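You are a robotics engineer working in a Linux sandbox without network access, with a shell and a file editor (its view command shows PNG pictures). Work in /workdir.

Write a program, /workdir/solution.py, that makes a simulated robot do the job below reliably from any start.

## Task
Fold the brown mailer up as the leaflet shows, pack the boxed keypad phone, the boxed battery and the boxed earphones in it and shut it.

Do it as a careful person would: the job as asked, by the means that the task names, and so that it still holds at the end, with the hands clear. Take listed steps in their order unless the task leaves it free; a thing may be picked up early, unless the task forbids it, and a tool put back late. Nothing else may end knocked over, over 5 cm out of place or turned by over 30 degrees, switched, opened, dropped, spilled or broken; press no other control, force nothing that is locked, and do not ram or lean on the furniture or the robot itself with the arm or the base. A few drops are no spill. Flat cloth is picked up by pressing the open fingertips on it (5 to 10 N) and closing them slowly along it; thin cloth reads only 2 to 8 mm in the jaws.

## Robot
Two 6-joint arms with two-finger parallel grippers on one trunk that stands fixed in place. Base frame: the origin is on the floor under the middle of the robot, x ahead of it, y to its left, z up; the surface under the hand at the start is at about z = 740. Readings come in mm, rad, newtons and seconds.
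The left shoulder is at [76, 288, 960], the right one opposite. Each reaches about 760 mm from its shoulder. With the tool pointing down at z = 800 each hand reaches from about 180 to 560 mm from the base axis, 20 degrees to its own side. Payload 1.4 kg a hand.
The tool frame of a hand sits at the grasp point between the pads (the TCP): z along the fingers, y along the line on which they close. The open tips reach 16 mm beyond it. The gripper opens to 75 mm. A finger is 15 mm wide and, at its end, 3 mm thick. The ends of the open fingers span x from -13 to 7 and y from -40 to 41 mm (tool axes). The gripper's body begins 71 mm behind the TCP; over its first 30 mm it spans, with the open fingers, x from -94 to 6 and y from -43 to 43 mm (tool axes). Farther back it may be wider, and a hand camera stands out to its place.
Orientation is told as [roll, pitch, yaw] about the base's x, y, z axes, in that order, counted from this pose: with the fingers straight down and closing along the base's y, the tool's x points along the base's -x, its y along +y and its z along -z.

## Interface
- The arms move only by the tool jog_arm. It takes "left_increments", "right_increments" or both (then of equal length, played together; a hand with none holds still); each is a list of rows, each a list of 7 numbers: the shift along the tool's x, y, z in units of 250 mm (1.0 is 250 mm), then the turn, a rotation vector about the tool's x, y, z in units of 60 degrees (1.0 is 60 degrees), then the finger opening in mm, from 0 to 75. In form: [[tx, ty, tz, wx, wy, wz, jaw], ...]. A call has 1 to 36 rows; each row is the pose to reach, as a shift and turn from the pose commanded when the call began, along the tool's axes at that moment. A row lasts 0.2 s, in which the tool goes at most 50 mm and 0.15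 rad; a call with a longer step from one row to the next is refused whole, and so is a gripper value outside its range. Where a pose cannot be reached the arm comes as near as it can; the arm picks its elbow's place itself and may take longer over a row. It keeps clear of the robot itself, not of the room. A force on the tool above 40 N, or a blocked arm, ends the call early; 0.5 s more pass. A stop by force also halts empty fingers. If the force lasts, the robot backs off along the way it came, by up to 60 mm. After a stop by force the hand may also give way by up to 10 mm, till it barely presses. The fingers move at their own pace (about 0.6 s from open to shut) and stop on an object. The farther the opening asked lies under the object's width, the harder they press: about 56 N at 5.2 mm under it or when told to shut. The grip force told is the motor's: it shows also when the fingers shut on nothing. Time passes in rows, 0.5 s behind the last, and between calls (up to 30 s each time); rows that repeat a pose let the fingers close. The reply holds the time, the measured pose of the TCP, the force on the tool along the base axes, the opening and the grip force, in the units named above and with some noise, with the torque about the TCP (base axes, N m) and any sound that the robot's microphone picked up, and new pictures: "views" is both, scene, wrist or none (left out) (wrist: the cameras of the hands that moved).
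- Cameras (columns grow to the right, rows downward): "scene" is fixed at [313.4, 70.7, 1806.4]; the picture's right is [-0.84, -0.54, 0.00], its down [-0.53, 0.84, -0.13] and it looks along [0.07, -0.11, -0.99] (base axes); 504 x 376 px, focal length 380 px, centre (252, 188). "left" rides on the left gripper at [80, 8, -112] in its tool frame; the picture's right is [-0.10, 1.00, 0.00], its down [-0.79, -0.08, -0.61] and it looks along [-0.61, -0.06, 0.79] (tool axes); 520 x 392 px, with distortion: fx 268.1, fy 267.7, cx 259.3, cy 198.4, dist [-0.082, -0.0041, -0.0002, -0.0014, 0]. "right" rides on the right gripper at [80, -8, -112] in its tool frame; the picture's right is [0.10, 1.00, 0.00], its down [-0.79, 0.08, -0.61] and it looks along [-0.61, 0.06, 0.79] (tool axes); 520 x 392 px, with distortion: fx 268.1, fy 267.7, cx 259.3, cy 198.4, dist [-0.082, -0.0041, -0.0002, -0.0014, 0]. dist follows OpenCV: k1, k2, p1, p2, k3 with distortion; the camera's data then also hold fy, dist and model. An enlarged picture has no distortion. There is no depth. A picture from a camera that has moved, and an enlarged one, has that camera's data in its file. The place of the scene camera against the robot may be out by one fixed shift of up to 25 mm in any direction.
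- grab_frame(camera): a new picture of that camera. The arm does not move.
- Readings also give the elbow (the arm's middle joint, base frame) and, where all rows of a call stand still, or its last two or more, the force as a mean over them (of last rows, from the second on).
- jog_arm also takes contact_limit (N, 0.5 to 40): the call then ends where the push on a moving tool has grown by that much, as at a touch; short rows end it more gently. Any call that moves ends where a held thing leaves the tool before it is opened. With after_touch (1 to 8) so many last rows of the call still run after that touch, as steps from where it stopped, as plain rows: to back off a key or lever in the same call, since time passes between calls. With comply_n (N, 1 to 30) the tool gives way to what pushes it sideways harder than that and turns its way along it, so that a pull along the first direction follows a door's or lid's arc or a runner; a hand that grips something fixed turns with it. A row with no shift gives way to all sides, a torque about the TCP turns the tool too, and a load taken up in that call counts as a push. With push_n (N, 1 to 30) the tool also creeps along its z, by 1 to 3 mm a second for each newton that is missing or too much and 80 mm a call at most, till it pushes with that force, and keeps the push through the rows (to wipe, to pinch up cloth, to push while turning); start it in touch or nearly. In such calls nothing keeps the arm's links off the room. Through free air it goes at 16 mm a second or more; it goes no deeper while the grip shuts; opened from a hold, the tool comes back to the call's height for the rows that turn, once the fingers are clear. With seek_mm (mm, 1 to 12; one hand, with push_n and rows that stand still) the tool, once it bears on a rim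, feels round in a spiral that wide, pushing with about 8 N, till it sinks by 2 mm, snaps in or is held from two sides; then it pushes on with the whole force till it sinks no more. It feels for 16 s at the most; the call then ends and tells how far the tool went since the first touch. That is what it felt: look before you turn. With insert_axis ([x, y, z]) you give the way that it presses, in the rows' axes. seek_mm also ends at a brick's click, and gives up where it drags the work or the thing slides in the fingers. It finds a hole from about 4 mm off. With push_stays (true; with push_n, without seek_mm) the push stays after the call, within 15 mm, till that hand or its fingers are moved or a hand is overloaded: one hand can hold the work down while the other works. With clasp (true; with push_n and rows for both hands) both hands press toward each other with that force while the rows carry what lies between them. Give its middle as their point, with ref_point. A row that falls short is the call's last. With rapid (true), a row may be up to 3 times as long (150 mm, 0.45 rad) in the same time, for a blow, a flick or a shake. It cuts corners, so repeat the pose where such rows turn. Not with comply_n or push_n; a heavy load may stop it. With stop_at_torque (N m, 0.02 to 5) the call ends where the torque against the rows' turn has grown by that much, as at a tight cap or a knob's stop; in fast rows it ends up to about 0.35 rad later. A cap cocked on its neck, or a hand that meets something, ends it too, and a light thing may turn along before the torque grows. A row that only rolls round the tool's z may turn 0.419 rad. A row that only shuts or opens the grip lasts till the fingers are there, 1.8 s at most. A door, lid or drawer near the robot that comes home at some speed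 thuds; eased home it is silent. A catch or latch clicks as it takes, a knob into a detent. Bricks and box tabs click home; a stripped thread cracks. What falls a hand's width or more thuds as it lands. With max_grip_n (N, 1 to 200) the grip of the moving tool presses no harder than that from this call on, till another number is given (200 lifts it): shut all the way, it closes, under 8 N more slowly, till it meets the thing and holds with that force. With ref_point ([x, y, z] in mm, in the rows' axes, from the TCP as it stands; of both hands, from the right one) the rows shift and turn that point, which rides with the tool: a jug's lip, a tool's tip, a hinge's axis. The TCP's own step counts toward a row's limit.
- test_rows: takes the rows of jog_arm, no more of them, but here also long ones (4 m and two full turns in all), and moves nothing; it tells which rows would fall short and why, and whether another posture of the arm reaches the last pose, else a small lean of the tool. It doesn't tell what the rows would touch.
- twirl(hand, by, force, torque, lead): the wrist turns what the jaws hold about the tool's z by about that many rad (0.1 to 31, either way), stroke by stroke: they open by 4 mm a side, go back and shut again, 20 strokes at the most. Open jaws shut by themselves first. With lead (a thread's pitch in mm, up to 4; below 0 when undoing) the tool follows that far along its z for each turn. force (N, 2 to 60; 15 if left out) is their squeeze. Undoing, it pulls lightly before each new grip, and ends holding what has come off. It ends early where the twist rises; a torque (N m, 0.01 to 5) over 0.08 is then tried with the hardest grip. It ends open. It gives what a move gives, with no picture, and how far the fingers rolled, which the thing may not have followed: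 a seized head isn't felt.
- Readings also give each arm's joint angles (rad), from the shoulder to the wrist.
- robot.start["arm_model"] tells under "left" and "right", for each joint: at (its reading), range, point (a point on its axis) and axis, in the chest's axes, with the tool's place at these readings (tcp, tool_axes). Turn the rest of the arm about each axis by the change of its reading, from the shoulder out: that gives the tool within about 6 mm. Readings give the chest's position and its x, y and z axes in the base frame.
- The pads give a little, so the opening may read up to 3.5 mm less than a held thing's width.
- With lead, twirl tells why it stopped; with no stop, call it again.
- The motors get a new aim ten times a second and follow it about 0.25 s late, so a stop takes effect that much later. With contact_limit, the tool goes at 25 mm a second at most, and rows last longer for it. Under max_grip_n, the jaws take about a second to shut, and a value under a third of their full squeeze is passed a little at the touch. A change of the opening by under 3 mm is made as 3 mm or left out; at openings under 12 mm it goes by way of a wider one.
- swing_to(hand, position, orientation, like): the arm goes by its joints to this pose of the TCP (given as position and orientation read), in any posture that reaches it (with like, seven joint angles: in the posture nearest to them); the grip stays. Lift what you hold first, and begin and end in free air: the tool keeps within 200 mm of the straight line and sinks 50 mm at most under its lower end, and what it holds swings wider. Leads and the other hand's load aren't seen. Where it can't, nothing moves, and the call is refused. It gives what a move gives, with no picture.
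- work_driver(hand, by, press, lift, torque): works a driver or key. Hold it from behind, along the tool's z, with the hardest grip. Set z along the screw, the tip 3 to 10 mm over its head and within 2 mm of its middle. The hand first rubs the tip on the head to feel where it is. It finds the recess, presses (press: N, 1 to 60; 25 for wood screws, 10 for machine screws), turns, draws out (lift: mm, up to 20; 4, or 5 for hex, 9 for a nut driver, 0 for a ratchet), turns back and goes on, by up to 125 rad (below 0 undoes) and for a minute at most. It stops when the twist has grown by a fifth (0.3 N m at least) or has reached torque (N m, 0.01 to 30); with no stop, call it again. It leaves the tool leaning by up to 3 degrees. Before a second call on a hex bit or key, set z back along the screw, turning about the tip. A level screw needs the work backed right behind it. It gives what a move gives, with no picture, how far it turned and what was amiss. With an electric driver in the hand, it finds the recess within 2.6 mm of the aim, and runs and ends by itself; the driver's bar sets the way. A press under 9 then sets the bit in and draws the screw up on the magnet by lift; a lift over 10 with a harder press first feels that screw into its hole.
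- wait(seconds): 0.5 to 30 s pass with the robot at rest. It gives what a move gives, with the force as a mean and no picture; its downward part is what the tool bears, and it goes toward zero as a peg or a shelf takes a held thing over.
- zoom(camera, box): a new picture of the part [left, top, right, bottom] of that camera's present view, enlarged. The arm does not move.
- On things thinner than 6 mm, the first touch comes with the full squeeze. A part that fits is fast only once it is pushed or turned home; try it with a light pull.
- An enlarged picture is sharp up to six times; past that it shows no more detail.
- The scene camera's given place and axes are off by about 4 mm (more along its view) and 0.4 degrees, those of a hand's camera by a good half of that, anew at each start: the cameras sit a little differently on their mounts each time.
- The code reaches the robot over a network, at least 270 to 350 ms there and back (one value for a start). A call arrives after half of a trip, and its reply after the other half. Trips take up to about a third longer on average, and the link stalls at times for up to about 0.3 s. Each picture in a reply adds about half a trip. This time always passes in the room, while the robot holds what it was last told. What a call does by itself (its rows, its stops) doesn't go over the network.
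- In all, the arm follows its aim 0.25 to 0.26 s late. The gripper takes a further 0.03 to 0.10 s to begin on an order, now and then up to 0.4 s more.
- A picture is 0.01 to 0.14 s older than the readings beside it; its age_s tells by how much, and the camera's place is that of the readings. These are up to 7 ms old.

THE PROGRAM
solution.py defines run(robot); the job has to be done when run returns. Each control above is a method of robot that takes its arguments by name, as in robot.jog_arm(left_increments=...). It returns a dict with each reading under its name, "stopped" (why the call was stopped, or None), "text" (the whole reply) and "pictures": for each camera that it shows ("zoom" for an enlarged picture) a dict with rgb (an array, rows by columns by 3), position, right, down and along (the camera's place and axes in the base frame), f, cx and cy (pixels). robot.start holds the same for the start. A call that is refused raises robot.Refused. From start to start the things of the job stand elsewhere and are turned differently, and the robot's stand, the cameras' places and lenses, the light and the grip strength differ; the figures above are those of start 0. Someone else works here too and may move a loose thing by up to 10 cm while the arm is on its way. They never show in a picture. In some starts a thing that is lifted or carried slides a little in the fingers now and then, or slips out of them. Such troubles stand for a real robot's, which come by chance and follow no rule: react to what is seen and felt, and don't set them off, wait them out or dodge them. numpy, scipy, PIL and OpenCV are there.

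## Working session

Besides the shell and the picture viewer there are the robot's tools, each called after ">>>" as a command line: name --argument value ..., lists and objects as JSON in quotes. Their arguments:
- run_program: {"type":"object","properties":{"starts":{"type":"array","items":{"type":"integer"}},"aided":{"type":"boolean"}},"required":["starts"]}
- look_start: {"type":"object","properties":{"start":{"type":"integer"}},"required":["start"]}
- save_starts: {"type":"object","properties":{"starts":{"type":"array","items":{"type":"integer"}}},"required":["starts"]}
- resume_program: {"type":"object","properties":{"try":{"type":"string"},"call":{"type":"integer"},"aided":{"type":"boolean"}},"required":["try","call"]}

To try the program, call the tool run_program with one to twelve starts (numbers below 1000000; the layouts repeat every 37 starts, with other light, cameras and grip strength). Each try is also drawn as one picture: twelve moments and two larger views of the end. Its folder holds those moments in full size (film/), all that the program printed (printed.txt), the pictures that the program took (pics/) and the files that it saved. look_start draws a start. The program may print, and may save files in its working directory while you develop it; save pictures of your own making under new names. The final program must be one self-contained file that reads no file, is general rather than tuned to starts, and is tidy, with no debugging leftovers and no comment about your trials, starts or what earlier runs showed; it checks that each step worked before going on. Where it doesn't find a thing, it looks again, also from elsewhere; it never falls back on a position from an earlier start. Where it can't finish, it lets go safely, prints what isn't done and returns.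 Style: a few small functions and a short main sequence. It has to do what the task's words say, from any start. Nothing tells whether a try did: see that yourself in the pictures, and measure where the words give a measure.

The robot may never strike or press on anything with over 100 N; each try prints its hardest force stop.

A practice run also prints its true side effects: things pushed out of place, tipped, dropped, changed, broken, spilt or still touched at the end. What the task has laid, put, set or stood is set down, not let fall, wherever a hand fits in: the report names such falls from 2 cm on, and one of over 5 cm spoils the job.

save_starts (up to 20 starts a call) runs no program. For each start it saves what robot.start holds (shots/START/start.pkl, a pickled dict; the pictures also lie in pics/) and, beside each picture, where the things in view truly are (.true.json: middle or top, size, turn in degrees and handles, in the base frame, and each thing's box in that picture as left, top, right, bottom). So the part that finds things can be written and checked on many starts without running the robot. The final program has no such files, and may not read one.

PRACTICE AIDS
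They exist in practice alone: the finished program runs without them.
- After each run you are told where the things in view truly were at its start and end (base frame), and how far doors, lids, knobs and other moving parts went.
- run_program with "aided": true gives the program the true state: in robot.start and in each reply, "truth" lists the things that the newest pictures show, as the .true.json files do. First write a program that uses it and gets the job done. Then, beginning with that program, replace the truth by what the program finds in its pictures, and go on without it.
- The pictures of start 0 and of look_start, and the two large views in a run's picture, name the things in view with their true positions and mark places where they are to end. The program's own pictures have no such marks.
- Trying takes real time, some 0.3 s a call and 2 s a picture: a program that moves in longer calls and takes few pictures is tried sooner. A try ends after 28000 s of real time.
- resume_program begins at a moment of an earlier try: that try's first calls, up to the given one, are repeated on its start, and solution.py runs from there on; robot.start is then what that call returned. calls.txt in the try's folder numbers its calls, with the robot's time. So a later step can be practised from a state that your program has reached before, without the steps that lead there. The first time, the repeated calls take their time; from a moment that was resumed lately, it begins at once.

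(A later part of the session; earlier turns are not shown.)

```bash
cd /workdir; cat dev/harness.py dev/runner.py; cat dry; cat dev/dry.py; cat dev/x23.py; cat dev/ed.py; ls dev
```

```text
# ======== practice harness
import pickle, sys, os
np.set_printoptions(precision=2,suppress=True,linewidth=200)
def say(*a): open('notes.txt','a').write(' '.join(map(str,a))+'\n')
def fmt(v,d=0): return '('+' '.join('%.*f'%(d,x) for x in v)+')'
import time, traceback
T0=time.time()
def why(e): return str(e)+' @'+' '.join('%s:%d'%(f.name,f.lineno) for f in traceback.extract_tb(e.__traceback__)[1:]) 
class Spy:
    def __init__(s,r,n=0): s._r=r; s.n=n; s.start=r.start; s.last=r.start; s.Refused=r.Refused; s.log=[]; s.pics=[]
    def __getattr__(s,k):
        def call(**a):
            if time.time()-T0>globals().get('LIMIT',5000): raise SystemExit
            r=s.last=getattr(s._r,k)(**a); s.n+=1
            for key in r:
                if 'reach' in key or 'sound' in key or 'heard' in key: say('  !',s.n,key[:22],str(r[key])[:110])
            if r.get('stopped'): say('  STOP',s.n,r['stopped'][:100])
            s.log.append({**{x:r[x] for x in r if x!='pictures'},'n':s.n})
            if r.get('pictures'): pickle.dump({**r,'n':s.n},open('p%04d.pkl'%s.n,'wb'))
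            return r
        return call
TN={'front wall':'front','back wall':'back','lid':'lid','tuck flap':'tuck','front ear':'front ear','back ear':'back ear','outer wall':'outer','wall top':'rim','inner wall':'inner','lid wing':'wing'}
def true_angles(r):
    out={}
    for t in r.get('truth') or []:
        if 'now' in t:
            w=t['name'].split()[2:]; s={'left':1,'right':-1}.get(w[0],0); out[TN[' '.join(w[abs(s):])],s]=t['now']
    return out
def true_pose(r):
    for t in r.get('truth') or []:
        if t['name']=='brown mailer': return np.array([*t['centre'][:2],TABLE]),(t['yaw']+270)%360-180,t['tilt']
def short(k): return ''.join(w[0] for w in k[0].split())+{0:k[0][1:3],1:'L',-1:'R'}[k[1]]
G={'seen':{}}
def note(tag,*sides,sync=False):
    if 'box' not in G: return
    r=G['spy'].last; arms,box=G['arms'],G['box']; T=true_angles(r); P=true_pose(r)
    ch=' '.join('%s=%g'%(short(k),v) for k,v in T.items() if abs(v-G['seen'].get(k,0))>.9); G['seen'].update(T)
    m='' if not P or fmt(P[0][:2])+str(P[1:])==G.get('pose') else 'M%s h%d t%d'%(fmt(P[0][:2]),P[1],P[2])
    if P: G['pose']=fmt(P[0][:2])+str(P[1:])
    say(G['spy'].n,tag,*['%s%s F%s%s'%(NAME[s][0],fmt(box.local(s,arms[s].tip())),fmt(yaw(-box.heading)@arms[s].force()*[1,s,1],1),' w%.0f'%arms[s].width if arms[s].aim.jaw or arms[s].width>1 else '') for s in sides],m,ch)
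    if sync and P: box.place,box.heading=P[:2]; box.angle.update(T)
_search=Sight.search
def _s2(self,views,folds,*a):
    n=_search(self,views,folds,*a); T=true_angles(G['spy'].last); b=self.box; P=true_pose(G['spy'].last)
    say(G['spy'].n,' see',n,fmt(b.place[:2],1),'%.1f'%b.heading,'/%s %d'%(fmt(P[0][:2]),P[1]) if P else '',' '.join('%s=%.1f/%s'%(short(f),b.angle[f],T.get(f)) for f in folds)); return n
Sight.search=_s2
def checkpoint(name):
    say('   real %.0f'%(time.time()-T0))
    j=G['job']; a=j.arms; d={k:v for k,v in vars(j).items() if k not in('robot','arms','box','sight','scene','table','goods')}; d['_t']=vars(j.table); d['_g']=[(g.place,g.heading) for g in j.goods]
    pickle.dump(dict(n=G['spy'].n,arms={s:dict(command=a[s].command,error=a[s].error,aim=vars(a[s].aim)) for s in NAME},box=vars(j.box),sight=(j.sight.state,j.sight.doubt),scene=j.scene.lens,rest=d),open('ck_%s.pkl'%name,'wb')); say('== checkpoint',name,G['spy'].n,'t=%.0f'%G['spy'].last.get('time',0))
def begin(robot,resume=None):
    spy=G['spy']=Spy(robot)
    if resume:
        import glob
        d=pickle.load(open(glob.glob('/workdir/runs/%s*/ck_%s.pkl'%resume)[0],'rb')); spy.n=d['n']
        j=Job.__new__(Job); j.robot=spy; j.arms=arms=Arms(spy); j.box=Mailer(0,0,0); vars(j.box).update(d['box']); j.scene=View(d['scene']); j.sight=Sight(arms,j.box); j.sight.state,j.sight.doubt=d['sight']; vars(j).update(d['rest'])
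        j.goods=goods()
        if '_t' in d['rest']:
            j.table=Table.__new__(Table); vars(j.table).update(j._t)
            for g,v in zip(j.goods,j._g): g.place,g.heading=v
        else: j.table=Table([j.scene])
        for s in NAME: vars(arms[s]).update(d['arms'][s]); arms[s].aim=Aim(**d['arms'][s]['aim'])
    else: j=Job(spy)
    G.update(job=j,arms=j.arms,box=j.box); return j
def end():
    pickle.dump(G['spy'].log,open('log.pkl','wb'))

def run(robot):
    job=begin(robot,RESUME)
    try: main(job)
    except SystemExit: print('aborted')
    except Failed as e: print('FAILED',e,G['spy'].n); say('FAILED',e)
    finally: end()
#!/usr/bin/env python
import sys; sys.path.insert(0,'/workdir/dev')
from dry import *
checkpoint=lambda n:None
true_angles=lambda r:{}
import builtins,dry as _d; _d.checkpoint=checkpoint
exec(compile(open('/workdir/dev/%s.py'%sys.argv[1]).read(),'x','exec'))
o=dict(a.split('=') for a in sys.argv[2:])
box=Mailer(*eval(o.get('at','440,18,-3.9')))
box.angle.update(globals().get('ASSUME',{}))
arms=DryArms(box)
PEAK={}; CAMS=[]
def EXPECT(s,f,r):
    if s.box.angle[f]>75: return s.box.angle[f]
    pk=max([a[2][f] for a in s.arms.all]); return max(np.interp(pk,[0,8,14,37,64,125,160,172],[0,0,3,14,26,66,86,92]),0) if pk>s.box.angle[f] else s.box.angle[f]
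class DrySight:
    def __getattr__(s,k): return lambda *a,**k:300
class DryJob(Job):
    def __init__(s): s.arms=arms; s.box=box; s.sight=DrySight(); s.scene=None
    def look(s,ways): s.move(ways); return 500
    def move(s,ways,step=40,**k): s.arms.move(ways,step)
    def follow(s,ways,*a,**k): s.arms.move(ways,9); return True
    def measure(s,ways,folds): s.move(ways); s.box.angle.update({f:EXPECT(s,f,r) for f,r in folds.items()}); s.arms.state=dict(s.box.angle); CAMS.extend(camview(s.box,k,w[-1]) for k,w in ways.items() if 'cam' in o)
    def overview(s,*a): return None
    def views(s,ways): s.move(ways); CAMS.extend(camview(s.box,k,w[-1]) for k,w in list(ways.items())[:1] if 'cam' in o); return [None]
job=DryJob()
def fake_goods(job,k):
    import pickle,json
    job.table=Table([View(pickle.load(open(f'/workdir/shots/{k}/start.pkl','rb'))['pictures']['scene'])]); job.goods=goods()
    T={t['name'].split()[-1]:t for t in json.load(open(f'/workdir/shots/{k}/pics/000_scene.true.json'))['things']}
    for g in job.goods: g.place=np.r_[T[g.name]['centre'][:2],TABLE]; g.heading=T[g.name]['yaw']; g.misfit=0
    def seen(job,g,v,h=0):
        job.arms[1].width=job.arms[-1].width=g.size[1]-2
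        if h: g.place=job.box.place.copy()
        return True
    _d.seen_in=seen
    return T
if 'PRE' in globals(): PRE(job)
globals()[o.get('f','main')](job)
for k,rec,_ in arms.out:
    if rec: print(k,*[t for v,t in rec.values()])
print('rows',arms.rowcount,'aims',len(arms.all))
if 'show' in o: arms.show(eval(o['show']+','),**({'views':eval(o['views'])} if 'views' in o else {}),scale=float(o.get('scale',.8)))
if 'cam' in o: mont(CAMS,'/workdir/dev/a.png',4)
import sys,glob,inspect,copy,os
sys.path.insert(0,'/workdir/dev')
for _f in sorted(glob.glob('/workdir/src/*.py')): exec(compile(open(_f).read(),_f,'exec'))
exec(open('/workdir/dev/clear.py').read())
from mont import mont
np.set_printoptions(precision=2,suppress=True,linewidth=200)
_aim=Mailer.aim
def _aim2(s,*a,**k):
    r=_aim(s,*a,**k); r.state=dict(s.angle) if getattr(s,'copy',0) else None; return r
_fo=Mailer.folded
def _fo2(s,a):
    r=_fo(s,a); r.copy=1; return r
Mailer.folded=_fo2
Mailer.aim=_aim2
_rep=replace
def replace(a,**k):
    r=_rep(a,**k); r.state=getattr(a,'state',None); return r
def fmt(v,d=0): return '('+' '.join('%.*f'%(d,x) for x in v)+')'
class DryArm:
    def __init__(s,side): s.side=side; s.aim=Aim(np.array([300,250.*side,960]),np.diag([-1.,1,-1]),75); s.width=3; s.name=NAME[side]
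    def tip(s): return s.aim.point
    def force(s): return np.array(s.aim.force,float)
class DryArms:
    def __init__(s,box,quiet=False): s.arm={k:DryArm(k) for k in NAME}; s.box=box; s.state=dict(box.angle); s.quiet=quiet; s.shots=[]; s.reply={'stopped':None,'text':''}; s.all=[]; s.rowcount=0; s.out=[]
    def __getitem__(s,k): return s.arm[k]
    def move(s,ways,step=40,views='none',**o):
        line=[f for f in inspect.stack(0)[1:5] if f.function not in('move','look','follow')][0]; b=copy.copy(s.box); W={};M={k:(9,0) for k in ways};D={k:0 for k in ways};G=(999,)
        for n in range(max(map(len,ways.values()))):
            legs={k:(s[k].aim,w[min(n,len(w)-1)]) for k,w in ways.items()}
            new=[getattr(w[n],'state',None) for w in ways.values() if n<len(w)]; new=[x for x in new if x]; st=dict(new[0]) if new else s.state
            if new: st={k:max((x[k] for x in new),key=lambda v:abs(v-s.box.angle[k])) for k in st}
            parts=max(gap((a.place(e.tip),a.R),(e.point,e.R),12,.15) for a,e in legs.values())
            s.rowcount+=max(gap((a.place(e.tip),a.R),(e.point,e.R),step,.125) for a,e in legs.values())
            for t in np.arange(1,parts+1)/parts:
                b.angle={k:s.state[k]+t*(st[k]-s.state[k]) for k in st}
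                A={k:legs[k][0].toward(legs[k][1],t) if k in legs else s[k].aim for k in NAME}; Q={k:q_cmd(k,A[k]) for k in NAME}; QT={k:q_true(k,A[k])[0] for k in NAME}
                G=min(G,armgap(QT[1],QT[-1],A[1].jaw,A[-1].jaw)+(n,))
                for k in NAME:
                    if k in ways:
                        q=Q[k][0]; j=np.r_[q-LOW,HIGH-q]; M[k]=min(M[k],(Q[k][1],'%d:q%d'%(n,j.argmin()%6+1) if j.min()<=Q[k][1]+1e-6 else '%d:far'%n),key=lambda x:x[0]); D[k]=max(D[k],Q[k][2])
                        tr=trunk(k,q,A[k].jaw)
                        if tr<float(os.environ.get("TR",15)): M[k]=min(M[k],(tr/1000-1,'%d:trunk'%n),key=lambda x:x[0])
                    for key,d in clearance(b,k,A[k]).items():
                        if d<{'tip':-1.6,'fing':1.5}.get(key[0],7) and d<W.get((k,)+key,(99,))[0]: W[(k,)+key]=(d,n)
            s.state=st
            for k in ways: s[k].aim=legs[k][1]
            s.all.append((b.place,b.heading,dict(st),{k:s[k].aim for k in NAME}))
        key='%s:%d'%(line.function,line.lineno)
        if not s.out or s.out[-1][0]!=key: s.out.append([key,{},0])
        rec=s.out[-1][1]; c=s.out[-1][2]; s.out[-1][2]+=len(max(ways.values(),key=len))
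        def put(k,v,t):
            if v<rec.get(k,(1e9,))[0]: rec[k]=(v,t)
        for k in ways:
            if M[k][0]<.2: put((k,'m'),M[k][0],'%s m%.2f[%s+%d]'%(NAME[k][0],*M[k],c))
            if D[k]>.16: put((k,'d'),-D[k],'%s dq%.2f'%(NAME[k][0],D[k]))
        if G[0]<28: put('g',G[0],'gap%d[%d,%d]@%d'%(*G[:3],G[3]+c))
        for k,v in W.items():
            if k[0] in ways and (v[0]<-4.5 or k[1] not in('tip','fing')): put((k[0],k[1].replace('tip','fing'),k[2]),v[0],'%s.%s-%s=%.0f@%d'%(NAME[k[0]][0],k[1],k[2],v[0],v[1]+c))
        return True
    def show(s,idx,out='/workdir/dev/a.png',views=((200,25),(270,5),(180,5)),**k):
        ims=[]
        for i in idx:
            b=copy.copy(s.box); b.place,b.heading,b.angle,A=s.all[i]; ims+=draw(b,A,views,**k)
        mont(ims,out,len(views) if len(views)>1 else 3)
def note(*a,**k): pass
def main(job):
    b=job.box
    def at(g): b.place=g.place+np.r_[OFF[:2],0]; b.heading=g.heading+OFF[2]
    at(FLAT); job.move({s:[aside(job,s)] for s in NAME}); job.move({RIGHT:[gate(job,RIGHT)]})
    b.angle[ear(BACK,1)]=12; pry(job,BACK); b.angle[BACK]=26; push_back(job); b.angle[BACK]=55; push_back(job); b.angle[BACK]=85
    at(WORK); job.move({s:[aside(job,s)] for s in NAME}); job.move({RIGHT:[gate(job,RIGHT)]}); b.angle[ear(FRONT,1)]=12; pry(job,FRONT); b.angle[FRONT]=36; push_front(job); b.angle[FRONT]=90
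    at(NEAR)
    for s in NAME:
        b.angle.update({ear(BACK,s):-14,ear(FRONT,s):-36}); hold_front(job,-s); b.angle[BACK]=80
        for wall, below, postures in EAR_STROKES: bend(job, s, ear(wall, s), (74 * END[wall], 139), postures, 1.5, 25 + 5 * END[wall])
        let_go(job,-s); job.move({s:[aside(job,s)] for s in NAME})
    for s in NAME:
        hold_front(job,-s); b.angle[BACK]=80; square_back(job,s); lift_side(job,s); b.angle.update({('outer',s):24,('rim',s):5}); roll_side(job,s); pinch_side(job,s); let_go(job,-s); job.move({s:[aside(job,s)] for s in NAME}); seat_tabs(job,s,5); job.move({s:[aside(job,s)] for s in NAME})
    b.angle[TUCK]=0; job.measure=lambda w,f:job.move(w); fold_tuck(job); b.angle[TUCK]=76
    for s in NAME: fold_wing(job,s); b.angle['wing',s]=86
    job.move({s:[above(job,s)] for s in NAME}); tuck_in(job)
import os
OFF=eval(os.environ.get('OFF','0,0,0'))
import re
def sub(f,a,b,n=1):
    f='/workdir/src/%s.py'%f if '/' not in f else f
    s=open(f).read(); assert s.count(a)>=1,(f,a); open(f,'w').write(s.replace(a,b) if n==0 else s.replace(a,b,n))
def fn(f,name,new):
    f='/workdir/src/%s.py'%f if '/' not in f else f
    s=open(f).read(); m=re.search(r'^def %s\(.*?(?=^\S|\Z)'%name,s,re.S|re.M); assert m,name
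    tail='\n\n\n' if m.end()<len(s) else '\n'
    open(f,'w').write(s[:m.start()]+(new.strip('\n')+tail if new else '')+s[m.end():])
A,B,C,D,J,F,G,H,I,M='a_kin b_arm c_box d_see e_job f_fold g_sides h_goods i_lid j_main'.split()
a.png
an1.py
an2.py
an3.py
an4.py
an5.py
armfit.py
armfit2.py
b.png
c.png
c1.py
c2.py
cache
cal.py
cal2.py
cal26.pkl
clear.py
dj.py
dry.py
e1.py
e10.py
e2.py
e3.py
e4.py
e5.py
e6.py
e6b.py
e7.py
e8.py
e9.py
ed.py
f_fold_old.py
fit0.py
foot.py
full.py
geo.py
harness.py
hist.py
jumps.py
kin.py
last_x3.py
lg.py
lib0.py
lib1.py
lib2.py
maps.py
mont.py
o1.py
p1.py
p10.py
p11.py
p12.py
p2.py
p3.py
p4.py
p5.py
p6.py
p7.py
p8.py
p9.py
plan.py
q1.py
q2.py
q3.py
q4.py
q5.py
rect.py
runner.py
sc0.png
sc1.png
sc2.png
sec.sh
side.py
src_063
src_064
t_kin.py
tops.py
tops2.py
tr.py
v1.py
v2.py
v3.py
v4.py
v5.py
v6.py
v7.py
v8.py
views.pkl
x1.py
x10.py
x11.py
x12.py
x13.py
x14.py
x15.py
x16.py
x17.py
x18.py
x19.py
x2.py
x20.py
x21.py
x22.py
x23.py
x24.py
x3.py
x4.py
x5.py
x6.py
x7.py
x8.py
x9.py
zone.npy
zone.png
```

```bash
cd /workdir; cat dev/side.py dev/foot.py dev/sec.sh dev/tr.py; ls runs | tail -30; nproc; free -g
```

```text
import pickle,sys,numpy as np,glob,re
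exec(open('/workdir/dev/harness.py').read().split("G={'seen'")[0].replace('np.set_print','TABLE=740;np.set_print'))
for d in sorted(glob.glob('/workdir/runs/%s_*'%sys.argv[1])):
    L={r['n']:r for r in pickle.load(open(d+'/log.pkl','rb'))}; cur={}; st={}
    for n in sorted(L): cur.update(true_angles(L[n])); st[n]=dict(cur)
    out=[];cnt=0
    for l in open(d+'/notes.txt'):
        m=re.match(r'(\d+) (under|again|88 25|90 90|90 130|90 160|14|shut|slid|7|up|on|push) ([lr])\(([^)]*)\) F\(([^)]*)\)( w\d+)?',l)
        if 'heard' in l and out: out.append('C'*l.count('click'))
        if not m: continue
        n=int(m[1]); s=1 if m[3]=='l' else -1; a=st[n]
        if m[2] in('under','again'):
            if out and out[0][0]!='a': print(d[-2:],' '.join(out))
            out=['%s%s'%(m[2][0],m[3])]
        elif not out: continue
        elif m[2]=='88 25': out.append('b%.0f f%.0f'%(a['back',0],a['front',0]))
        elif m[2] in('up',): out.append('| up o%.0f r%.0f'%(a['outer',s],a['rim',s]))
        elif m[2] in('on','push'): out.append('%s r%.0f'%(m[2],a['rim',s]))
        else: out.append('| %s b%.0f r%.0f i%.0f'%(m[2][-3:].strip(),a['back',0],a['rim',s],a['inner',s])+(m[6] or '' if m[2] in('shut','slid') else '')+(' z'+m[4].split()[2] if m[2]=='slid' else ''))
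    if out and out[0][0]!='a': print(d[-2:],' '.join(out))
import pickle,sys,numpy as np,glob,re
exec(open('/workdir/dev/harness.py').read().split("G={'seen'")[0].replace('np.set_print','TABLE=740;np.set_print'))
for d in sorted(sum((glob.glob('/workdir/runs/%s*'%a) for a in sys.argv[1:]),[])):
    try: L={r['n']:r for r in pickle.load(open(d+'/log.pkl','rb'))}
    except Exception: continue
    cur={}; st={}
    for n in sorted(L): cur.update(true_angles(L[n])); st[n]=dict(cur)
    for s in (1,-1):
        out=[];last=None
        for n in st:
            a=st[n]
            if ('inner',s) not in a or ('rim',s) not in a or ('outer',s) not in a: continue
            o,r,i=np.radians([a['outer',s],a['rim',s],a['inner',s]])
            y=98.2+63.1*np.cos(o)+6.8*np.cos(o+r)+62.9*np.cos(o+r+i); z=1.5+63.1*np.sin(o)+6.8*np.sin(o+r)+62.9*np.sin(o+r+i)
            if z<8 and 80<y<100:
                t='%.1f,%.1f'%(y,z)
                if not last or abs(y-last[0])+abs(z-last[1])>.15: out.append('%d:%s'%(n,t)); last=y,z
        if out: print(d[-11:],s,' '.join(out[:9]))
#!/bin/bash
# dev/sec.sh 064 37 6 [lines]: section 6 of the notes
sed -n "/^## $3 /,/^== checkpoint s$3 /p" /workdir/runs/$1_start$2/notes.txt | cut -c1-${5:-190} | head -${4:-60}
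# python dev/tr.py RUN from to side panels... : tip in the TRUE box frame (uses the last checkpoint's arm errors)
import sys,glob,pickle,os
sys.path.insert(0,'/workdir/dev')
from dry import *
run=glob.glob('/workdir/runs/%s*'%sys.argv[1].replace(':','_start'))[0]; L=pickle.load(open(run+'/log.pkl','rb'))
a,b=map(int,sys.argv[2:4]); sides=[{'l':1,'r':-1}[c] for c in sys.argv[4]]
cks=sorted((pickle.load(open(f,'rb')) for f in glob.glob(run+'/ck_*.pkl')),key=lambda d:abs(d['n']-a)); ck=cks[0]
TN={'front wall':'front','back wall':'back','lid':'lid','tuck flap':'tuck','front ear':'front ear','back ear':'back ear','outer wall':'outer','wall top':'rim','inner wall':'inner','lid wing':'wing'}
def angles(r):
    out={}
    for t in r.get('truth') or []:
        if 'now' in t:
            w=t['name'].split()[2:]; s={'left':1,'right':-1}.get(w[0],0); out[short((TN[' '.join(w[abs(s):])],s))]=t['now']
    return out
box=Mailer(0,0,0); vars(box).update(ck['box'])
for r in L:
    if a<=r['n']<=b and 'left_position' in r:
        s=''
        for side in sides:
            arm=Arm(side,r); arm.error=ck['arms'][side]['error']; arm.read(r,True)
            s+=' %s%s w%.0f'%(NAME[side][0],fmt(box.local(side,arm.tip())),arm.width)
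        A=angles(r); M=[t for t in r.get('truth') or [] if t['name']=='brown mailer']
        print(r['n'],'%.0fs'%r['time'],s,' '.join('%s=%s'%(k,A.get(k)) for k in sys.argv[5:]),'M%s %d'%(fmt(M[0]['centre'][:2]),(M[0]['yaw']+270)%360-180) if M else '',r.get('heard') or '')
048_start30
049_start30
050_start30
051_start30
052_start30
053_start30
054_start30
055_start30
056_start30
057_start30
058_start30
059_start30
060_start30
061_start30
062_start24
063_start0
063_start12
063_start9
064_start37
064_start38
064_start39
064_start42
064_start45
064_start46
064_start49
064_start54
064_start56
064_start57
064_start68
064_start71
2
               total        used        free      shared  buff/cache   available
Mem:               3           0           3           0           0           3
Swap:              0           0           0
```

```bash
cd /workdir; python dev/side.py 064; python dev/foot.py 064; dev/sec.sh 064 71 6 70; dev/sec.sh 064 57 6 60
```

```text
37 ul b84 f90 | 90 b82 r68 i24 | 130 b84 r90 i46 | 160 b86 r97 i65 | 14 b86 r76 i94 | hut b86 r77 i94 w16 | lid b86 r76 i94 w16 z20 | up o51 r54
38 ul b81 f90 | 90 b82 r63 i29 | 130 b83 r86 i48 | 160 b85 r93 i68 | 14 b85 r71 i104 | hut b85 r70 i105 w13 | lid b85 r70 i105 w13 z16 | up o90 r70
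42 ul b84 f90 | 90 b82 r64 i27 | 130 b83 r87 i48 | 160 b85 r93 i68 | 14 b85 r71 i103 | hut b85 r69 i111 w9 | lid b85 r71 i109 w9 z21 | up o90 r75 CC on r81 push r82
42 ur b88 f90 | 90 b88 r82 i12 | 130 b88 r96 i37 | 160 b88 r99 i60 | 14 b88 r70 i106 | hut b88 r70 i107 w12 | lid b88 r70 i107 w12 z12 | up o90 r70 on r70 push r70 on r70 push r70 on r70 push r70 on r70 push r88
46 ul b82 f89 | 90 b82 r65 i26 | 130 b83 r84 i54 | 160 b84 r91 i68 | 14 b84 r71 i104 | hut b84 r70 i105 w13 | lid b84 r70 i105 w13 z16 | up o90 r70 on r70 push r69 on r53 push r46
46 ul b88 f90 | 90 b88 r55 i67 | 130 b88 r56 i67
46 ul b88 f90 | 90 b88 r29 i97 | 130 b88 r24 i79 | 160 b88 r22 i78 | 14 b88 r20 i76 | hut b88 r20 i75 w3 | lid b88 r20 i75 w3 z16 | up o27 r18
49 ul b80 f90 | 90 b81 r75 i17 | 130 b82 r77 i57 | 160 b82 r78 i83 | 14 b83 r73 i100 | hut b83 r72 i101 w14 | lid b83 r70 i110 w9 z4 | up o51 r44
54 ul b82 f90 | 90 b82 r65 i28 | 130 b84 r83 i54 | 160 b85 r92 i69 | 14 b84 r70 i104 | hut b84 r70 i105 w12 | lid b84 r70 i105 w13 z17 | up o90 r70 on r70 push r42 on r53 push r51
54 ul b87 f90 | 90 b87 r39 i85 | 130 b87 r39 i85
54 ul b87 f90 | 90 b87 r38 i85 | 130 b87 r38 i85
57 ul b84 f90 | 90 b82 r66 i26 | 130 b84 r84 i50 | 160 b85 r92 i68 | 14 b85 r71 i104 | hut b85 r70 i110 w9 | lid b85 r70 i110 w9 z21 | up o77 r50
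68 ul b82 f90 | 90 b82 r64 i26 | 130 b84 r82 i52 | 160 b85 r93 i67 | 14 b85 r70 i107 | hut b85 r69 i111 w9 CC | lid b87 r80 i100 w9 z19 | up o90 r80 on r80 push r81
68 ur b88 f90 | 90 b88 r85 i10 | 130 b88 r98 i33 | 160 b88 r99 i61 CC | 14 b88 r80 i99 | hut b88 r81 i99 w9 | lid b88 r81 i99 w9 z18 | up o90 r81 on r81 push r83 | up o90 r81
71 ul b83 f89 | 90 b83 r86 i12 | 130 b84 r90 i43 | 160 b86 r98 i61 | 14 b86 r69 i109 | hut b86 r70 i110 w9 | lid b86 r80 i100 w9 z20 | up o90 r80 CC on r81 push r82
71 ur b88 f89 | 90 b88 r88 i8 | 130 b88 r99 i32 | 160 b88 r98 i61 CC | 14 b88 r80 i99 | hut b88 r81 i99 w9 | lid b88 r83 i97 w9 z13 | up o90 r83 on r83 push r86 | up o90 r82
064_start37 1 469:80.9,4.4 470:81.1,4.4 471:81.4,4.4 472:81.7,4.4 520:85.7,6.5 521:89.9,5.5 522:90.8,5.3 523:91.8,4.9 558:86.0,6.4
064_start38 1 362:85.3,4.3 363:85.9,4.3 365:86.3,4.3 366:86.5,4.3 367:86.9,4.3 368:86.6,4.3 462:87.3,4.8 463:91.8,4.3 465:91.9,4.2
064_start42 1 391:85.2,4.3 394:91.9,4.1 395:91.9,3.9 397:90.7,3.5 401:90.7,2.8 402:91.9,2.6 403:90.7,2.6 487:90.6,2.7
064_start42 -1 454:87.7,4.2 456:87.4,4.3 457:87.8,4.3 458:88.5,4.2 459:88.9,4.2 460:88.0,4.2 469:87.9,4.2 475:87.7,4.2 523:87.5,4.3
064_start46 1 356:85.8,4.3 359:86.5,4.3 361:86.9,4.3 362:86.7,4.3 366:86.4,4.3 487:82.0,7.7 682:85.3,6.5 683:91.8,5.3 684:91.8,5.0
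064_start49 1 350:84.1,4.4 351:84.4,4.4 352:91.9,4.0 383:85.2,4.6 384:91.9,4.2 385:91.8,4.0 472:86.0,6.1 473:91.8,5.2 474:91.8,5.0
064_start54 1 356:85.4,4.3 357:86.1,4.3 358:86.3,4.3 359:86.6,4.3 361:87.1,4.3 466:87.3,5.2 467:91.8,4.6 469:91.9,4.5 573:86.2,5.3
064_start57 1 365:85.8,4.3 368:91.8,4.0 464:85.4,5.8 465:91.7,5.1 503:85.1,6.0 504:91.7,5.1 505:91.8,4.9 542:85.1,6.0 543:91.9,5.1
064_start68 1 341:88.1,4.2 344:91.8,4.1 345:91.8,2.9 347:90.6,3.0 352:91.8,2.7 353:90.7,2.8
064_start68 -1 405:90.7,2.9 408:91.9,2.8 411:90.7,2.8 415:90.6,2.8 416:91.9,2.6 417:90.7,2.5 426:90.6,2.6 463:90.8,2.5 578:90.5,2.5
064_start71 1 389:90.3,4.1 392:91.8,4.1 393:91.9,2.9 395:90.8,3.0 399:90.6,2.8 400:91.9,2.6 401:90.7,2.6
064_start71 -1 453:90.6,2.9 456:91.9,2.8 457:91.8,2.6 459:90.7,2.6 464:91.9,2.1 465:90.6,2.1
## 6 folding the left wall
339  see 540 (425.6 -11.6) -0.3 /(428 -11) 0 oL=0.6/0.4
343  see 261 (425.6 -11.4) -0.3 /(428 -11) 0 bac=77.4/77.1
353 square l(48 122 119) F(-1.3 -0.4 -0.6) r(-61 46 38) F(-0.0 -1.6 -12.7) w2 M(428 -11) h0 t2 wL=5.8 fro=91.9 bac=92.3
354 off l(74 186 118) F(-0.4 -0.4 -0.1) M(428 -11) h0 t0 fro=89.5 wL=1.5 bac=88.9 lid=1.4
357 lifted l(-34 146 115) F(-0.7 -1.0 0.7) w57 r(-61 46 38) F(-0.0 -1.6 -12.7) w2  iL=8.2 rL=9 feL=86.9 oL=58.1 bac=84.7 beL=84.1
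359  see 258 (425.4 -8.6) -0.4 /(428 -11) 0 oL=25.1/None rL=2.2/0.9
361 under l(-21 210 43) F(-0.8 0.4 0.3)  iL=1 rL=0.9 oL=24.8 feL=81.9 beL=81
373 88 25 l(-23 83 114) F(-0.4 -0.8 -0.2)  iL=7.1 rL=8.4 feL=90 oL=90.4 beL=90 bac=82.7
381 90 90 l(-21 48 67) F(-0.0 0.2 -2.5) w58  rL=85.9 iL=11.5 oL=85.4 beL=88.6
385 90 130 l(-20 52 36) F(-0.4 1.3 -1.7) w46  iL=43.2 rL=90.1 oL=88 bac=84
388 90 160 l(-21 71 24) F(-0.1 1.4 -2.3) w26  iL=61.3 oL=89.1 rL=98 bac=86
  STOP 389 stopped in row 5 (left hand): the held thing left the tool; the commanded pose is now the measured o
391 14 l(-22 94 24) F(0.1 0.1 -0.6) w14 M(431 -9) h0 t0 iL=109.1 rL=69.4
392 shut l(-22 94 24) F(0.2 0.4 -2.0) w9  iL=110.3
393 slid l(-25 95 20) F(-0.2 0.5 -16.4) w9  iL=100.3 rL=80.1
394 eased l(-22 94 22) F(0.5 0.2 -3.2) w9  
395 up l(-19 91 88) F(-0.5 0.2 1.2) w20  
397  see 509 (425.7 -9.1) -0.1 /(429 -9) 0 oL=90.8/89.6
  ! 399 heard click, click
399 on l(-12 82 65) F(0.4 -0.5 -4.4) r(-15 -75 13) F(0.5 -0.9 -0.8) M(429 -9) h0 t0 rL=81 iL=98.2 bac=87.9
400 push l(-13 82 62) F(-0.5 -0.7 -11.1) r(-15 -95 18) F(0.2 -3.6 -0.0) M(429 -8) h0 t0 rL=82.4
   real 2143
== checkpoint s6 402 t=800
## 6 folding the left wall
314  see 532 (430.2 -9.9) 0.3 /(429 -7) 0 oL=0.5/0.3
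318  see 253 (429.1 -9.2) 0.3 /(427 -7) 0 bac=76.0/76.2
328 square l(48 122 118) F(-0.6 -0.5 -0.3) r(-60 47 38) F(0.1 -1.8 -12.8) w2 M(427 -7) h0 t2 wL=5.5 fro=91.6 bac=92.3
329 off l(76 185 117) F(0.2 0.1 0.2) M(427 -7) h0 t0 fro=89.8 wL=1.5 bac=87.5 lid=1.5
332 lifted l(-32 146 116) F(-0.4 -1.3 0.4) w56 r(-60 47 38) F(0.1 -1.8 -12.9) w2  iL=8.5 rL=15.5 feL=86.8 oL=55 beL=83 bac=84.1
334  see 246 (428.2 -5.8) 0.4 /(427 -7) 0 oL=23.5/None rL=7.7/6.5
336 under l(-20 212 41) F(-0.2 -0.3 -0.0)  iL=1 rL=6.5 oL=23.1 feL=82.1 beL=80.6
348 88 25 l(-22 84 115) F(0.4 -1.5 -1.0)  iL=4.3 rL=11.1 feL=89.5 oL=89.7 beL=89.5
357 90 90 l(-20 44 70) F(0.8 0.1 -3.8) w58  rL=65.5 iL=25.5 bac=82.2
360 90 130 l(-20 54 37) F(0.5 0.9 -2.6) w46  iL=50 rL=84.1 bac=83.7
364 90 160 l(-20 72 23) F(-0.4 1.3 -2.0) w27  iL=68.5 rL=92.4 bac=84.7
  STOP 365 stopped in row 5 (left hand): the held thing left the tool; the commanded pose is now the measured o
367 14 l(-20 90 24) F(0.1 0.9 -0.0) w13  iL=103.7 rL=70.8
368 shut l(-20 92 24) F(-0.1 0.7 -1.3) w9  iL=109.8
369 slid l(-24 92 21) F(-0.1 0.7 -16.4) w9  
370 eased l(-20 92 24) F(0.5 0.4 -3.3) w9  
371 up l(-22 91 89) F(-0.0 0.3 0.6) w20 M(427 -6) h0 t0 rL=50.4 iL=68.6 oL=77.2 beL=87.5
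373  see 404 (427.0 -5.5) 0.7 /(427 -6) 0 oL=66.2/50.9
374  see 368 (427.1 -5.1) 0.8 /(427 -6) 0 oL=49.2/50.9 rL=53.6/49.7 iL=61.3/64.7
378  see 217 (423.4 -5.3) 1.0 /(423 -6) 1 bac=85.4/84.2
386 square l(49 122 119) F(-1.7 -0.8 -0.7) r(-58 46 37) F(0.0 -1.7 -12.4) w2 M(423 -6) h1 t2 wL=5.7 fro=91.9 iL=64.6 oL=49.1 bac=91.7
387 off l(74 185 117) F(-0.3 0.0 0.3) M(423 -6) h1 t0 fro=89.8 wL=1.4 bac=86.9 beL=84
388 again l(-21 95 80) F(0.4 -1.2 -0.8) w75  feL=86.5
394 72 114 l(-20 63 65) F(1.0 -1.9 -4.7) w58  iL=66.7 feL=87.8 oL=65.4 beL=110.2
402 90 114 l(-20 53 60) F(3.7 -5.8 -12.2) w55  iL=80.9 rL=35.8 oL=75.9 beL=127.1 bac=92
406 90 120 l(-19 53 58) F(4.1 -4.3 -13.5) w53 M(424 -6) h1 t0 iL=104.5 rL=11.3 oL=79.7
410 90 130 l(-19 54 57) F(5.3 -3.6 -16.4) w50  iL=110.5 rL=4.8 oL=82.1
414 90 140 l(-18 58 56) F(6.4 -4.2 -19.2) w45 M(424 -6) h0 t0 iL=112.9 rL=3.1 oL=83.4 beL=122.1
418 90 150 l(-17 63 56) F(7.3 -4.5 -21.7) w41  iL=115.7 rL=1.6 beL=117.7
422 TROUBLE a finger is caught @fold_side:1156 roll_side:1104 follow:670 l(-17 68 56) F(8.2 -4.4 -23.8) w34 r(-57 46 37) F(-0.0 -1.6 -12.3) w2 M(424 -7) h0 t0 rL=-1.2 iL=120.8 oL=85.2 beL=11
432  see 280 (424.2 -5.2) 0.3 /(424 -6) 0 
432 found 280 (424.2 -5.2) 0.3 M(424 -6) h0 t0 rL=25.4 iL=71.6 feL=86.7 oL=50.4
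433  see 411 (425.5 -6.5) 0.5 /(424 -6) 0 oL=48.9/50.4
434  see 497 (424.0 -6.9) 0.8 /(424 -6) 0 oL=49.2/50.4 rL=41.0/25.4 iL=54.1/71.6
438  see 210 (421.2 -6.2) 1.0 /(422 -6) 1 bac=86.9/85.8
448 square l(48 123 119) F(-2.5 -1.7 -1.4) r(-58 46 38) F(0.2 -1.7 -12.9) w2 M(421 -5) h1 t3 wL=5.4 fro=92.3 beL=86.4 oL=49.2 bac=89.7 feL=88.3
449 off l(74 184 118) F(-0.0 0.1 0.3) M(421 -5) h1 t0 fro=89.7 wL=1.4 bac=86.9 beL=84
450 again l(-21 107 94) F(0.6 -1.6 -1.3) w75  feL=86.4
453 72 95 l(-23 67 79) F(0.1 -1.1 -0.9) w58  iL=75.6 rL=28.9 feL=87.9 oL=66.2 beL=86 bac=85.6
456 90 95 l(-22 49 64) F(-0.1 -1.6 -1.2) w55  iL=79.6 rL=31 feL=89 oL=81.8 beL=88.3
457 90 105 l(-24 48 57) F(0.1 -1.2 -2.5) w55  iL=83.2 rL=33.8
458 90 120 l(-23 51 46) F(0.7 -1.4 -3.5) w51  iL=88.3 rL=38.2 oL=84.8
459 90 130 l(-23 53 36) F(0.6 -0.8 -2.6) w46  iL=94.5 oL=86.4 rL=42.5
460 90 140 l(-21 58 32) F(0.8 -1.1 -3.0) w40  iL=97.6 oL=87.8 rL=45.3
461 90 150 l(-20 65 27) F(0.5 -1.2 -2.7) w34  iL=102.9 rL=49.3
463 90 160 l(-19 71 23) F(0.0 -0.3 -2.0) w27  iL=107.7 rL=52
464 14 l(-19 91 23) F(-0.6 0.4 0.8) w14  iL=116.5 oL=90 rL=57
465 shut l(-20 93 22) F(-0.6 0.6 -0.0) w9  iL=119.5 rL=60
466 slid l(-23 94 19) F(-0.6 0.7 -15.0) w9  
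467 eased l(-20 93 22) F(0.4 0.1 -3.3) w9  
468 up l(-24 92 86) F(0.0 0.4 1.7) w20 M(421 -4) h1 t0 iL=74.9 rL=26.4 feL=87.4 oL=58.9 beL=84 bac=84.2
470  see 353 (420.9 -3.6) 1.7 /(421 -4) 1 oL=49.0/51.5
471  see 448 (421.2 -4.7) 1.7 /(421 -4) 1 oL=52.3/51.5 rL=25.3/25.4 iL=68.9/71.7
475  see 188 (418.0 -4.3) 1.8 /(418 -5) 1 bac=85.1/83.8
485 square l(49 123 119) F(-2.4 -2.1 -1.8) r(-58 47 37) F(0.1 -1.7 -12.3) w2 M(417 -4) h2 t2 wL=5.2 fro=92.3 iL=72 beL=86.4 oL=49.3 bac=89.7
486 off l(74 185 118) F(0.5 -0.2 0.2) M(418 -4) h2 t0 fro=89.9 wL=1.4 bac=86.9 beL=84
487 again l(-21 104 94) F(1.0 -2.1 -1.7) w75  
490 72 94 l(-22 68 79) F(0.7 -1.7 -2.1) w58  iL=75.4 rL=28.6 feL=87.9 oL=65.8 beL=86 bac=85.6
493 90 94 l(-22 49 64) F(-0.2 -1.5 -1.1) w55  iL=79.2 rL=31 feL=89 oL=81.7 beL=88.3
```

```bash
cd /workdir; for s in 37 38 42 46 49 54 57 68 71; do echo "-- $s"; dev/sec.sh 064 $s 2 200 170 | grep -E " see |^[0-9]+ (122|155|170) " | cut -c1-170; done
```

```text
-- 37
77  see 497 (397.7 -7.2) 5.7 /(392 -4) 6 bac=-0.1/None
84  see 202 (399.1 -7.0) 5.7 /(393 -4) 6 beL=9.7/10.7
102  see 124 (402.4 -8.3) 3.5 /(396 -5) 4 bac=24.5/24.8 beL=14.6/16.0
119 122 l(-3 108 111) F(-1.6 -2.0 -1.3) r(-39 23 5) F(9.6 -0.9 -13.0) M(399 -7) h2 t1 wL=10.9 beL=14.9 bac=116.5 feR=1.3 lid=9.8 oR=1.4 oL=-5.9 rL=4.2
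121  see 168 (403.8 -10.1) 1.9 /(399 -7) 2 bac=56.0/55.9 beL=11.9/13.9 beR=-1.5/-0.4
133 122 l(-2 109 110) F(-0.8 -2.0 -0.8) r(1 157 0) F(1.4 -2.3 -14.6) M(398 -6) h2 t1 wL=5.6 oR=1.3 oL=-6 rL=2.8 lid=5.1
145 155 l(21 27 28) F(-6.1 -1.4 -8.0) r(1 157 0) F(1.4 -2.2 -14.6) M(396 -6) h3 t0 bac=143.6 beR=-15.7 beL=-16.7
149 170 l(17 28 23) F(-5.9 -3.2 -18.3) r(1 157 -0) F(1.4 -2.2 -14.6)  bac=149.3 beR=-30.7 beL=-30.8
151  see 143 (393.5 -7.5) 5.5 /(388 -4) 6 bac=87.4/87.4 beL=-14.8/-12.3 beR=-29.0/-13.2
-- 38
47  see 487 (400.3 -7.8) -0.0 /(410 -7) 0 bac=-0.0/None
54  see 190 (400.9 -9.1) -0.3 /(410 -7) 0 beL=9.7/11.0
70  see 138 (403.9 -9.3) -1.4 /(412 -8) -2 bac=28.3/28.2 beL=13.2/14.6
86 122 l(-3 108 111) F(-2.0 -0.5 -1.5) r(-32 26 4) F(3.6 -0.7 -9.1) M(412 -9) h-2 t1 wL=9 bac=116.3 lid=8.2 feR=1.2 oR=1.3 oL=-5.3 rL=3.7
88  see 136 (403.2 -10.4) -1.9 /(412 -9) -2 bac=54.3/54.8 beL=10.8/13.1 beR=-1.8/-0.2
100 122 l(-3 108 110) F(-1.3 -0.6 -1.2) r(9 158 1) F(0.9 -2.5 -13.8) M(412 -8) h-2 t1 wL=5.3 oR=1.2 oL=-5.7 lid=5.1 rL=2.6
113 155 l(19 25 30) F(-4.5 -0.5 -11.2) r(9 158 1) F(0.9 -2.5 -13.9)  bac=145.1 beR=-18.9 beL=-19.6
117 170 l(16 25 24) F(-3.8 -1.2 -18.8) r(9 158 1) F(0.9 -2.5 -13.9)  bac=150.1 beR=-33.8 beL=-33.9
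119  see 158 (394.9 -8.3) 1.0 /(404 -6) 1 bac=87.9/88.1 beL=-17.1/-15.0 beR=-16.2/-15.0
-- 42
54  see 495 (387.7 -4.2) 6.6 /(384 -6) 6 bac=-0.1/None
61  see 192 (388.9 -3.7) 6.7 /(385 -5) 6 beL=12.9/13.9
82  see 105 (390.2 -4.9) 5.1 /(387 -6) 5 bac=25.0/25.9 beL=14.2/16.0
98 122 l(-1 107 110) F(-2.4 -0.1 -1.5) r(-30 25 7) F(3.9 -0.5 -10.9) M(388 -6) h5 t1 wL=10.4 bac=115.3 beL=15 lid=9.8 oL=-5.6 rL=4
100  see 147 (391.4 -5.6) 4.7 /(388 -6) 5 bac=55.6/55.1 beL=12.0/14.2 beR=-1.5/0.0
112 122 l(-3 108 111) F(-1.7 0.2 -1.0) r(9 158 2) F(1.0 -2.7 -14.7) M(387 -6) h5 t1 wL=5.8 oR=1.2 oL=-6.2 lid=5.3 rL=2.8
123 155 l(3 30 28) F(-4.8 -0.7 -8.9) r(8 156 2) F(0.9 -2.2 -14.3) M(369 -7) h11 t0 bac=143.1 beR=-14.4 beL=-15.7
126 170 l(7 29 22) F(-1.3 -2.8 -19.4) r(8 156 2) F(0.9 -2.2 -14.3)  bac=147.3 beR=-24.9 beL=-25.3
128  see 136 (372.9 -6.5) 11.4 /(369 -7) 11 bac=85.9/85.6 beL=-7.6/-5.1 beR=-10.0/-9.4
-- 46
51  see 503 (398.7 -9.4) -2.5 /(395 -13) -3 bac=-0.1/None
58  see 195 (399.9 -9.9) -2.6 /(395 -13) -3 beL=11.4/12.3
72  see 131 (402.2 -10.6) -4.0 /(398 -13) -4 bac=25.8/25.9 beL=13.9/15.1
88 122 l(-4 108 111) F(-2.1 -0.3 -1.5) r(-32 25 5) F(4.1 -0.7 -10.3) M(398 -13) h-5 t1 wL=9.5 bac=116.3 beL=14.1 lid=8.8 feR=1.3 oR=1.3 oL=-5.5 rL=3.9
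90  see 141 (402.2 -11.7) -4.3 /(398 -13) -5 bac=55.3/55.3 beL=11.2/13.3 beR=-1.3/-0.3
102 122 l(-3 109 110) F(-1.7 -0.4 -1.3) r(9 159 1) F(0.9 -2.7 -14.4) M(398 -13) h-4 t1 wL=5.4 oR=1.2 oL=-5.8 rL=2.7 lid=5.1
115 155 l(20 25 29) F(-4.5 -0.8 -10.8) r(9 159 1) F(0.9 -2.7 -14.3)  bac=144.5 beR=-17.5 beL=-18.4
119 170 l(17 25 24) F(-4.1 -1.3 -18.9) r(9 159 1) F(0.9 -2.7 -14.4)  bac=149.9 beR=-32.8 beL=-32.9
121  see 140 (393.0 -8.6) -1.0 /(389 -10) -1 bac=88.0/87.9 beL=-16.3/-14.2 beR=-44.0/-14.5
-- 49
40  see 495 (403.5 1.7) 4.7 /(406 -4) 4 bac=0.0/None
47  see 192 (405.2 1.5) 4.6 /(406 -4) 4 beL=10.8/11.6
61  see 135 (407.0 0.4) 3.4 /(408 -5) 3 bac=25.3/25.3 beL=14.2/15.4
77 122 l(-2 108 109) F(-2.4 -0.3 -1.5) r(-31 24 5) F(3.5 -0.3 -9.8) M(409 -5) h3 t1 wL=9 bac=116 lid=8.3 feR=1.3 oR=1.4 oL=-5.6 rL=4
79  see 140 (406.7 -0.1) 2.9 /(409 -5) 3 bac=54.6/54.8 beL=11.8/13.8 beR=-1.7/-0.3
91 122 l(-3 108 112) F(-1.7 -0.6 -1.4) r(9 159 1) F(0.9 -2.6 -14.1) M(408 -5) h3 t1 wL=5.2 oR=1.3 oL=-5.9 lid=5.2 rL=2.7
102 155 l(-1 30 28) F(-4.3 -0.7 -8.5) r(8 157 1) F(1.0 -2.4 -14.0) M(386 -7) h11 t0 bac=142.7 beR=-13.8 beL=-14.9
104 170 l(9 29 19) F(-1.1 -1.7 -16.3) r(9 157 1) F(0.9 -2.4 -13.9)  bac=143.8 beR=-17.3 beL=-18.1
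106  see 132 (377.6 -2.3) 13.5 /(379 -7) 13 bac=83.2/83.1 beL=-4.0/-2.0 beR=-5.3/-4.8
-- 54
44  see 498 (403.4 -19.5) 3.2 /(409 -24) 3 bac=-0.0/None
51  see 201 (404.8 -19.6) 3.1 /(409 -24) 3 beL=11.4/11.9
67  see 113 (407.1 -21.0) 1.3 /(412 -25) 1 bac=25.5/25.7 beL=14.1/15.0
83 122 l(-2 106 112) F(-2.1 -0.4 -1.5) r(-33 25 6) F(4.2 -0.4 -10.3) M(412 -25) h1 t1 wL=8.2 bac=115.9 lid=8.2 feR=1.3 oR=1.3 oL=-5.5 rL=3.8
85  see 147 (407.1 -21.5) 1.0 /(412 -25) 1 bac=54.3/54.3 beL=11.3/13.5 beR=-1.5/-0.2
97 122 l(-4 108 110) F(-1.3 -0.5 -1.2) r(9 158 1) F(1.0 -2.6 -14.0) M(411 -25) h1 t1 wL=5.4 oR=1.2 oL=-5.9 rL=2.7 lid=5.1
109 155 l(21 26 29) F(-5.3 -0.8 -9.7) r(9 158 1) F(1.0 -2.6 -13.9)  bac=142.8 beR=-13.4 beL=-14.5
113 170 l(17 26 23) F(-5.0 -2.1 -18.2) r(9 158 1) F(1.0 -2.6 -13.9)  bac=148.8 beR=-28.8 beL=-28.9
115  see 148 (399.9 -19.3) 3.9 /(405 -23) 3 bac=86.7/86.6 beL=-11.0/-8.2 beR=-12.7/-11.6
-- 57
51  see 501 (402.3 -15.2) 5.7 /(401 -12) 6 bac=-0.0/None
58  see 195 (404.1 -15.1) 5.5 /(402 -12) 5 beL=12.2/13.4
72  see 120 (406.1 -16.2) 3.9 /(404 -13) 4 bac=23.8/24.1 beL=14.2/15.6
89 122 l(-2 108 111) F(-2.1 -0.7 -1.8) r(-33 26 5) F(3.8 -0.3 -10.2) M(406 -14) h3 t1 wL=9.9 bac=116.3 feR=1.3 lid=9.1 oR=1.4 oL=-5.8 rL=4.1
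91  see 148 (407.7 -16.8) 3.1 /(406 -14) 3 bac=54.7/54.6 beL=12.0/14.0 beR=-1.1/-0.4
103 122 l(-4 108 110) F(-1.4 -0.2 -0.9) r(8 157 0) F(0.9 -2.2 -13.6) M(405 -14) h3 t1 wL=5.4 oR=1.3 oL=-6 lid=5.2 rL=2.8
115 155 l(21 26 28) F(-5.2 -1.2 -9.2) r(8 157 0) F(0.9 -2.2 -13.6)  bac=143.3 beR=-14.5 beL=-15.7
119 170 l(17 26 23) F(-5.1 -2.3 -18.3) r(8 157 0) F(0.8 -2.1 -13.5)  bac=148.7 beR=-28.6 beL=-28.8
121  see 135 (400.1 -15.6) 5.4 /(399 -12) 5 bac=86.6/86.6 beL=-9.8/-7.3 beR=-26.0/-11.7
-- 68
23  see 509 (404.1 -6.0) -1.8 /(417 -10) -2 bac=-0.0/None
30  see 195 (405.4 -6.3) -2.1 /(417 -10) -2 beL=11.5/12.2
44  see 168 (406.7 -7.7) -3.2 /(419 -11) -3 bac=25.0/25.1 beL=13.9/15.0
60 122 l(-4 107 111) F(-2.3 0.3 -1.2) r(-31 25 5) F(2.8 -0.4 -8.9) M(420 -11) h-4 t1 wL=8.4 bac=117.2 lid=8.6 feR=1.3 oR=1.4 oL=-5.8 rL=4.1
62  see 147 (406.5 -7.7) -3.8 /(420 -11) -4 bac=55.1/55.4 beL=11.5/13.4 beR=-1.7/-0.5
74 122 l(-3 109 110) F(-1.1 -0.9 -1.6) r(10 159 0) F(0.7 -2.2 -13.5) M(420 -11) h-4 t1 wL=5.8 oR=1.3 oL=-5.9 rL=2.7 lid=5.1
87 155 l(7 28 29) F(-4.8 0.1 -10.5) r(9 157 0) F(0.8 -1.9 -13.1) M(406 -9) h1 t0 bac=143.3 beR=-15.2 beL=-16.3
91 170 l(4 28 22) F(0.0 -1.2 -19.3) r(9 157 0) F(0.8 -1.8 -12.9) M(402 -9) h2 t0 bac=148.6 beR=-28.6 beL=-28.6
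93  see 157 (387.8 -6.6) 3.1 /(401 -9) 3 bac=87.3/87.1 beL=-11.5/-9.2 beR=-12.4/-11.9
-- 71
48  see 496 (383.5 -10.5) -1.3 /(386 -9) -1 bac=-0.1/None
51  see 477 (389.7 -10.5) -0.3 /(392 -10) 0 bac=-0.1/None
58  see 184 (390.3 -11.4) -0.4 /(392 -10) 0 beL=10.4/11.2
77  see 139 (392.6 -13.1) -2.3 /(394 -12) -2 bac=25.5/25.7 beL=12.6/14.1
93 122 l(-1 109 110) F(-2.4 -0.6 -1.4) r(-31 24 6) F(3.4 -0.4 -9.8) M(395 -12) h-2 t1 wL=9.5 bac=115.6 beL=13.2 lid=8.6 oL=-4.8 rL=3.5
95  see 136 (392.5 -13.5) -2.8 /(395 -12) -2 bac=54.1/54.7 beL=10.7/12.6 beR=-1.3/0.3
107 122 l(-2 108 110) F(-1.2 -0.2 -0.9) r(8 158 1) F(0.8 -2.1 -13.2) M(395 -12) h-2 t1 wL=5.2 oR=1 oL=-5.3 lid=5 rL=2.5
119 155 l(-3 29 28) F(-4.2 -0.8 -9.0) r(8 158 1) F(0.8 -2.0 -13.4) M(371 -12) h6 t0 bac=142.7 beR=-13.3 beL=-14.4
120 170 l(5 29 20) F(-0.9 -1.2 -15.4) r(8 158 1) F(0.8 -1.9 -13.3) M(369 -12) h7 t0 beR=-16.2 beL=-17.1
122  see 137 (357.5 -13.8) 10.0 /(359 -12) 10 bac=82.0/82.3 beL=-3.5/-1.4 beR=-2.9/-2.6
129 122 l(-4 108 109) F(-0.6 -0.7 -0.9) r(9 158 0) F(0.6 -2.2 -13.5) M(359 -12) h10 t0 beR=-2.6 beL=-1.4 rL=1
140 155 l(21 28 28) F(-5.7 -1.7 -9.5) r(10 158 0) F(0.6 -2.2 -13.5)  bac=144.2 beR=-17.2 beL=-17.9
144 170 l(19 27 24) F(-5.5 -4.8 -19.0) r(10 158 0) F(0.7 -2.2 -13.5)  bac=149.7 beR=-32.2 beL=-32.3
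146  see 137 (348.9 -12.4) 12.9 /(351 -12) 13 bac=87.7/87.9 beL=-16.1/-13.7 beR=-32.0/-14.1
```

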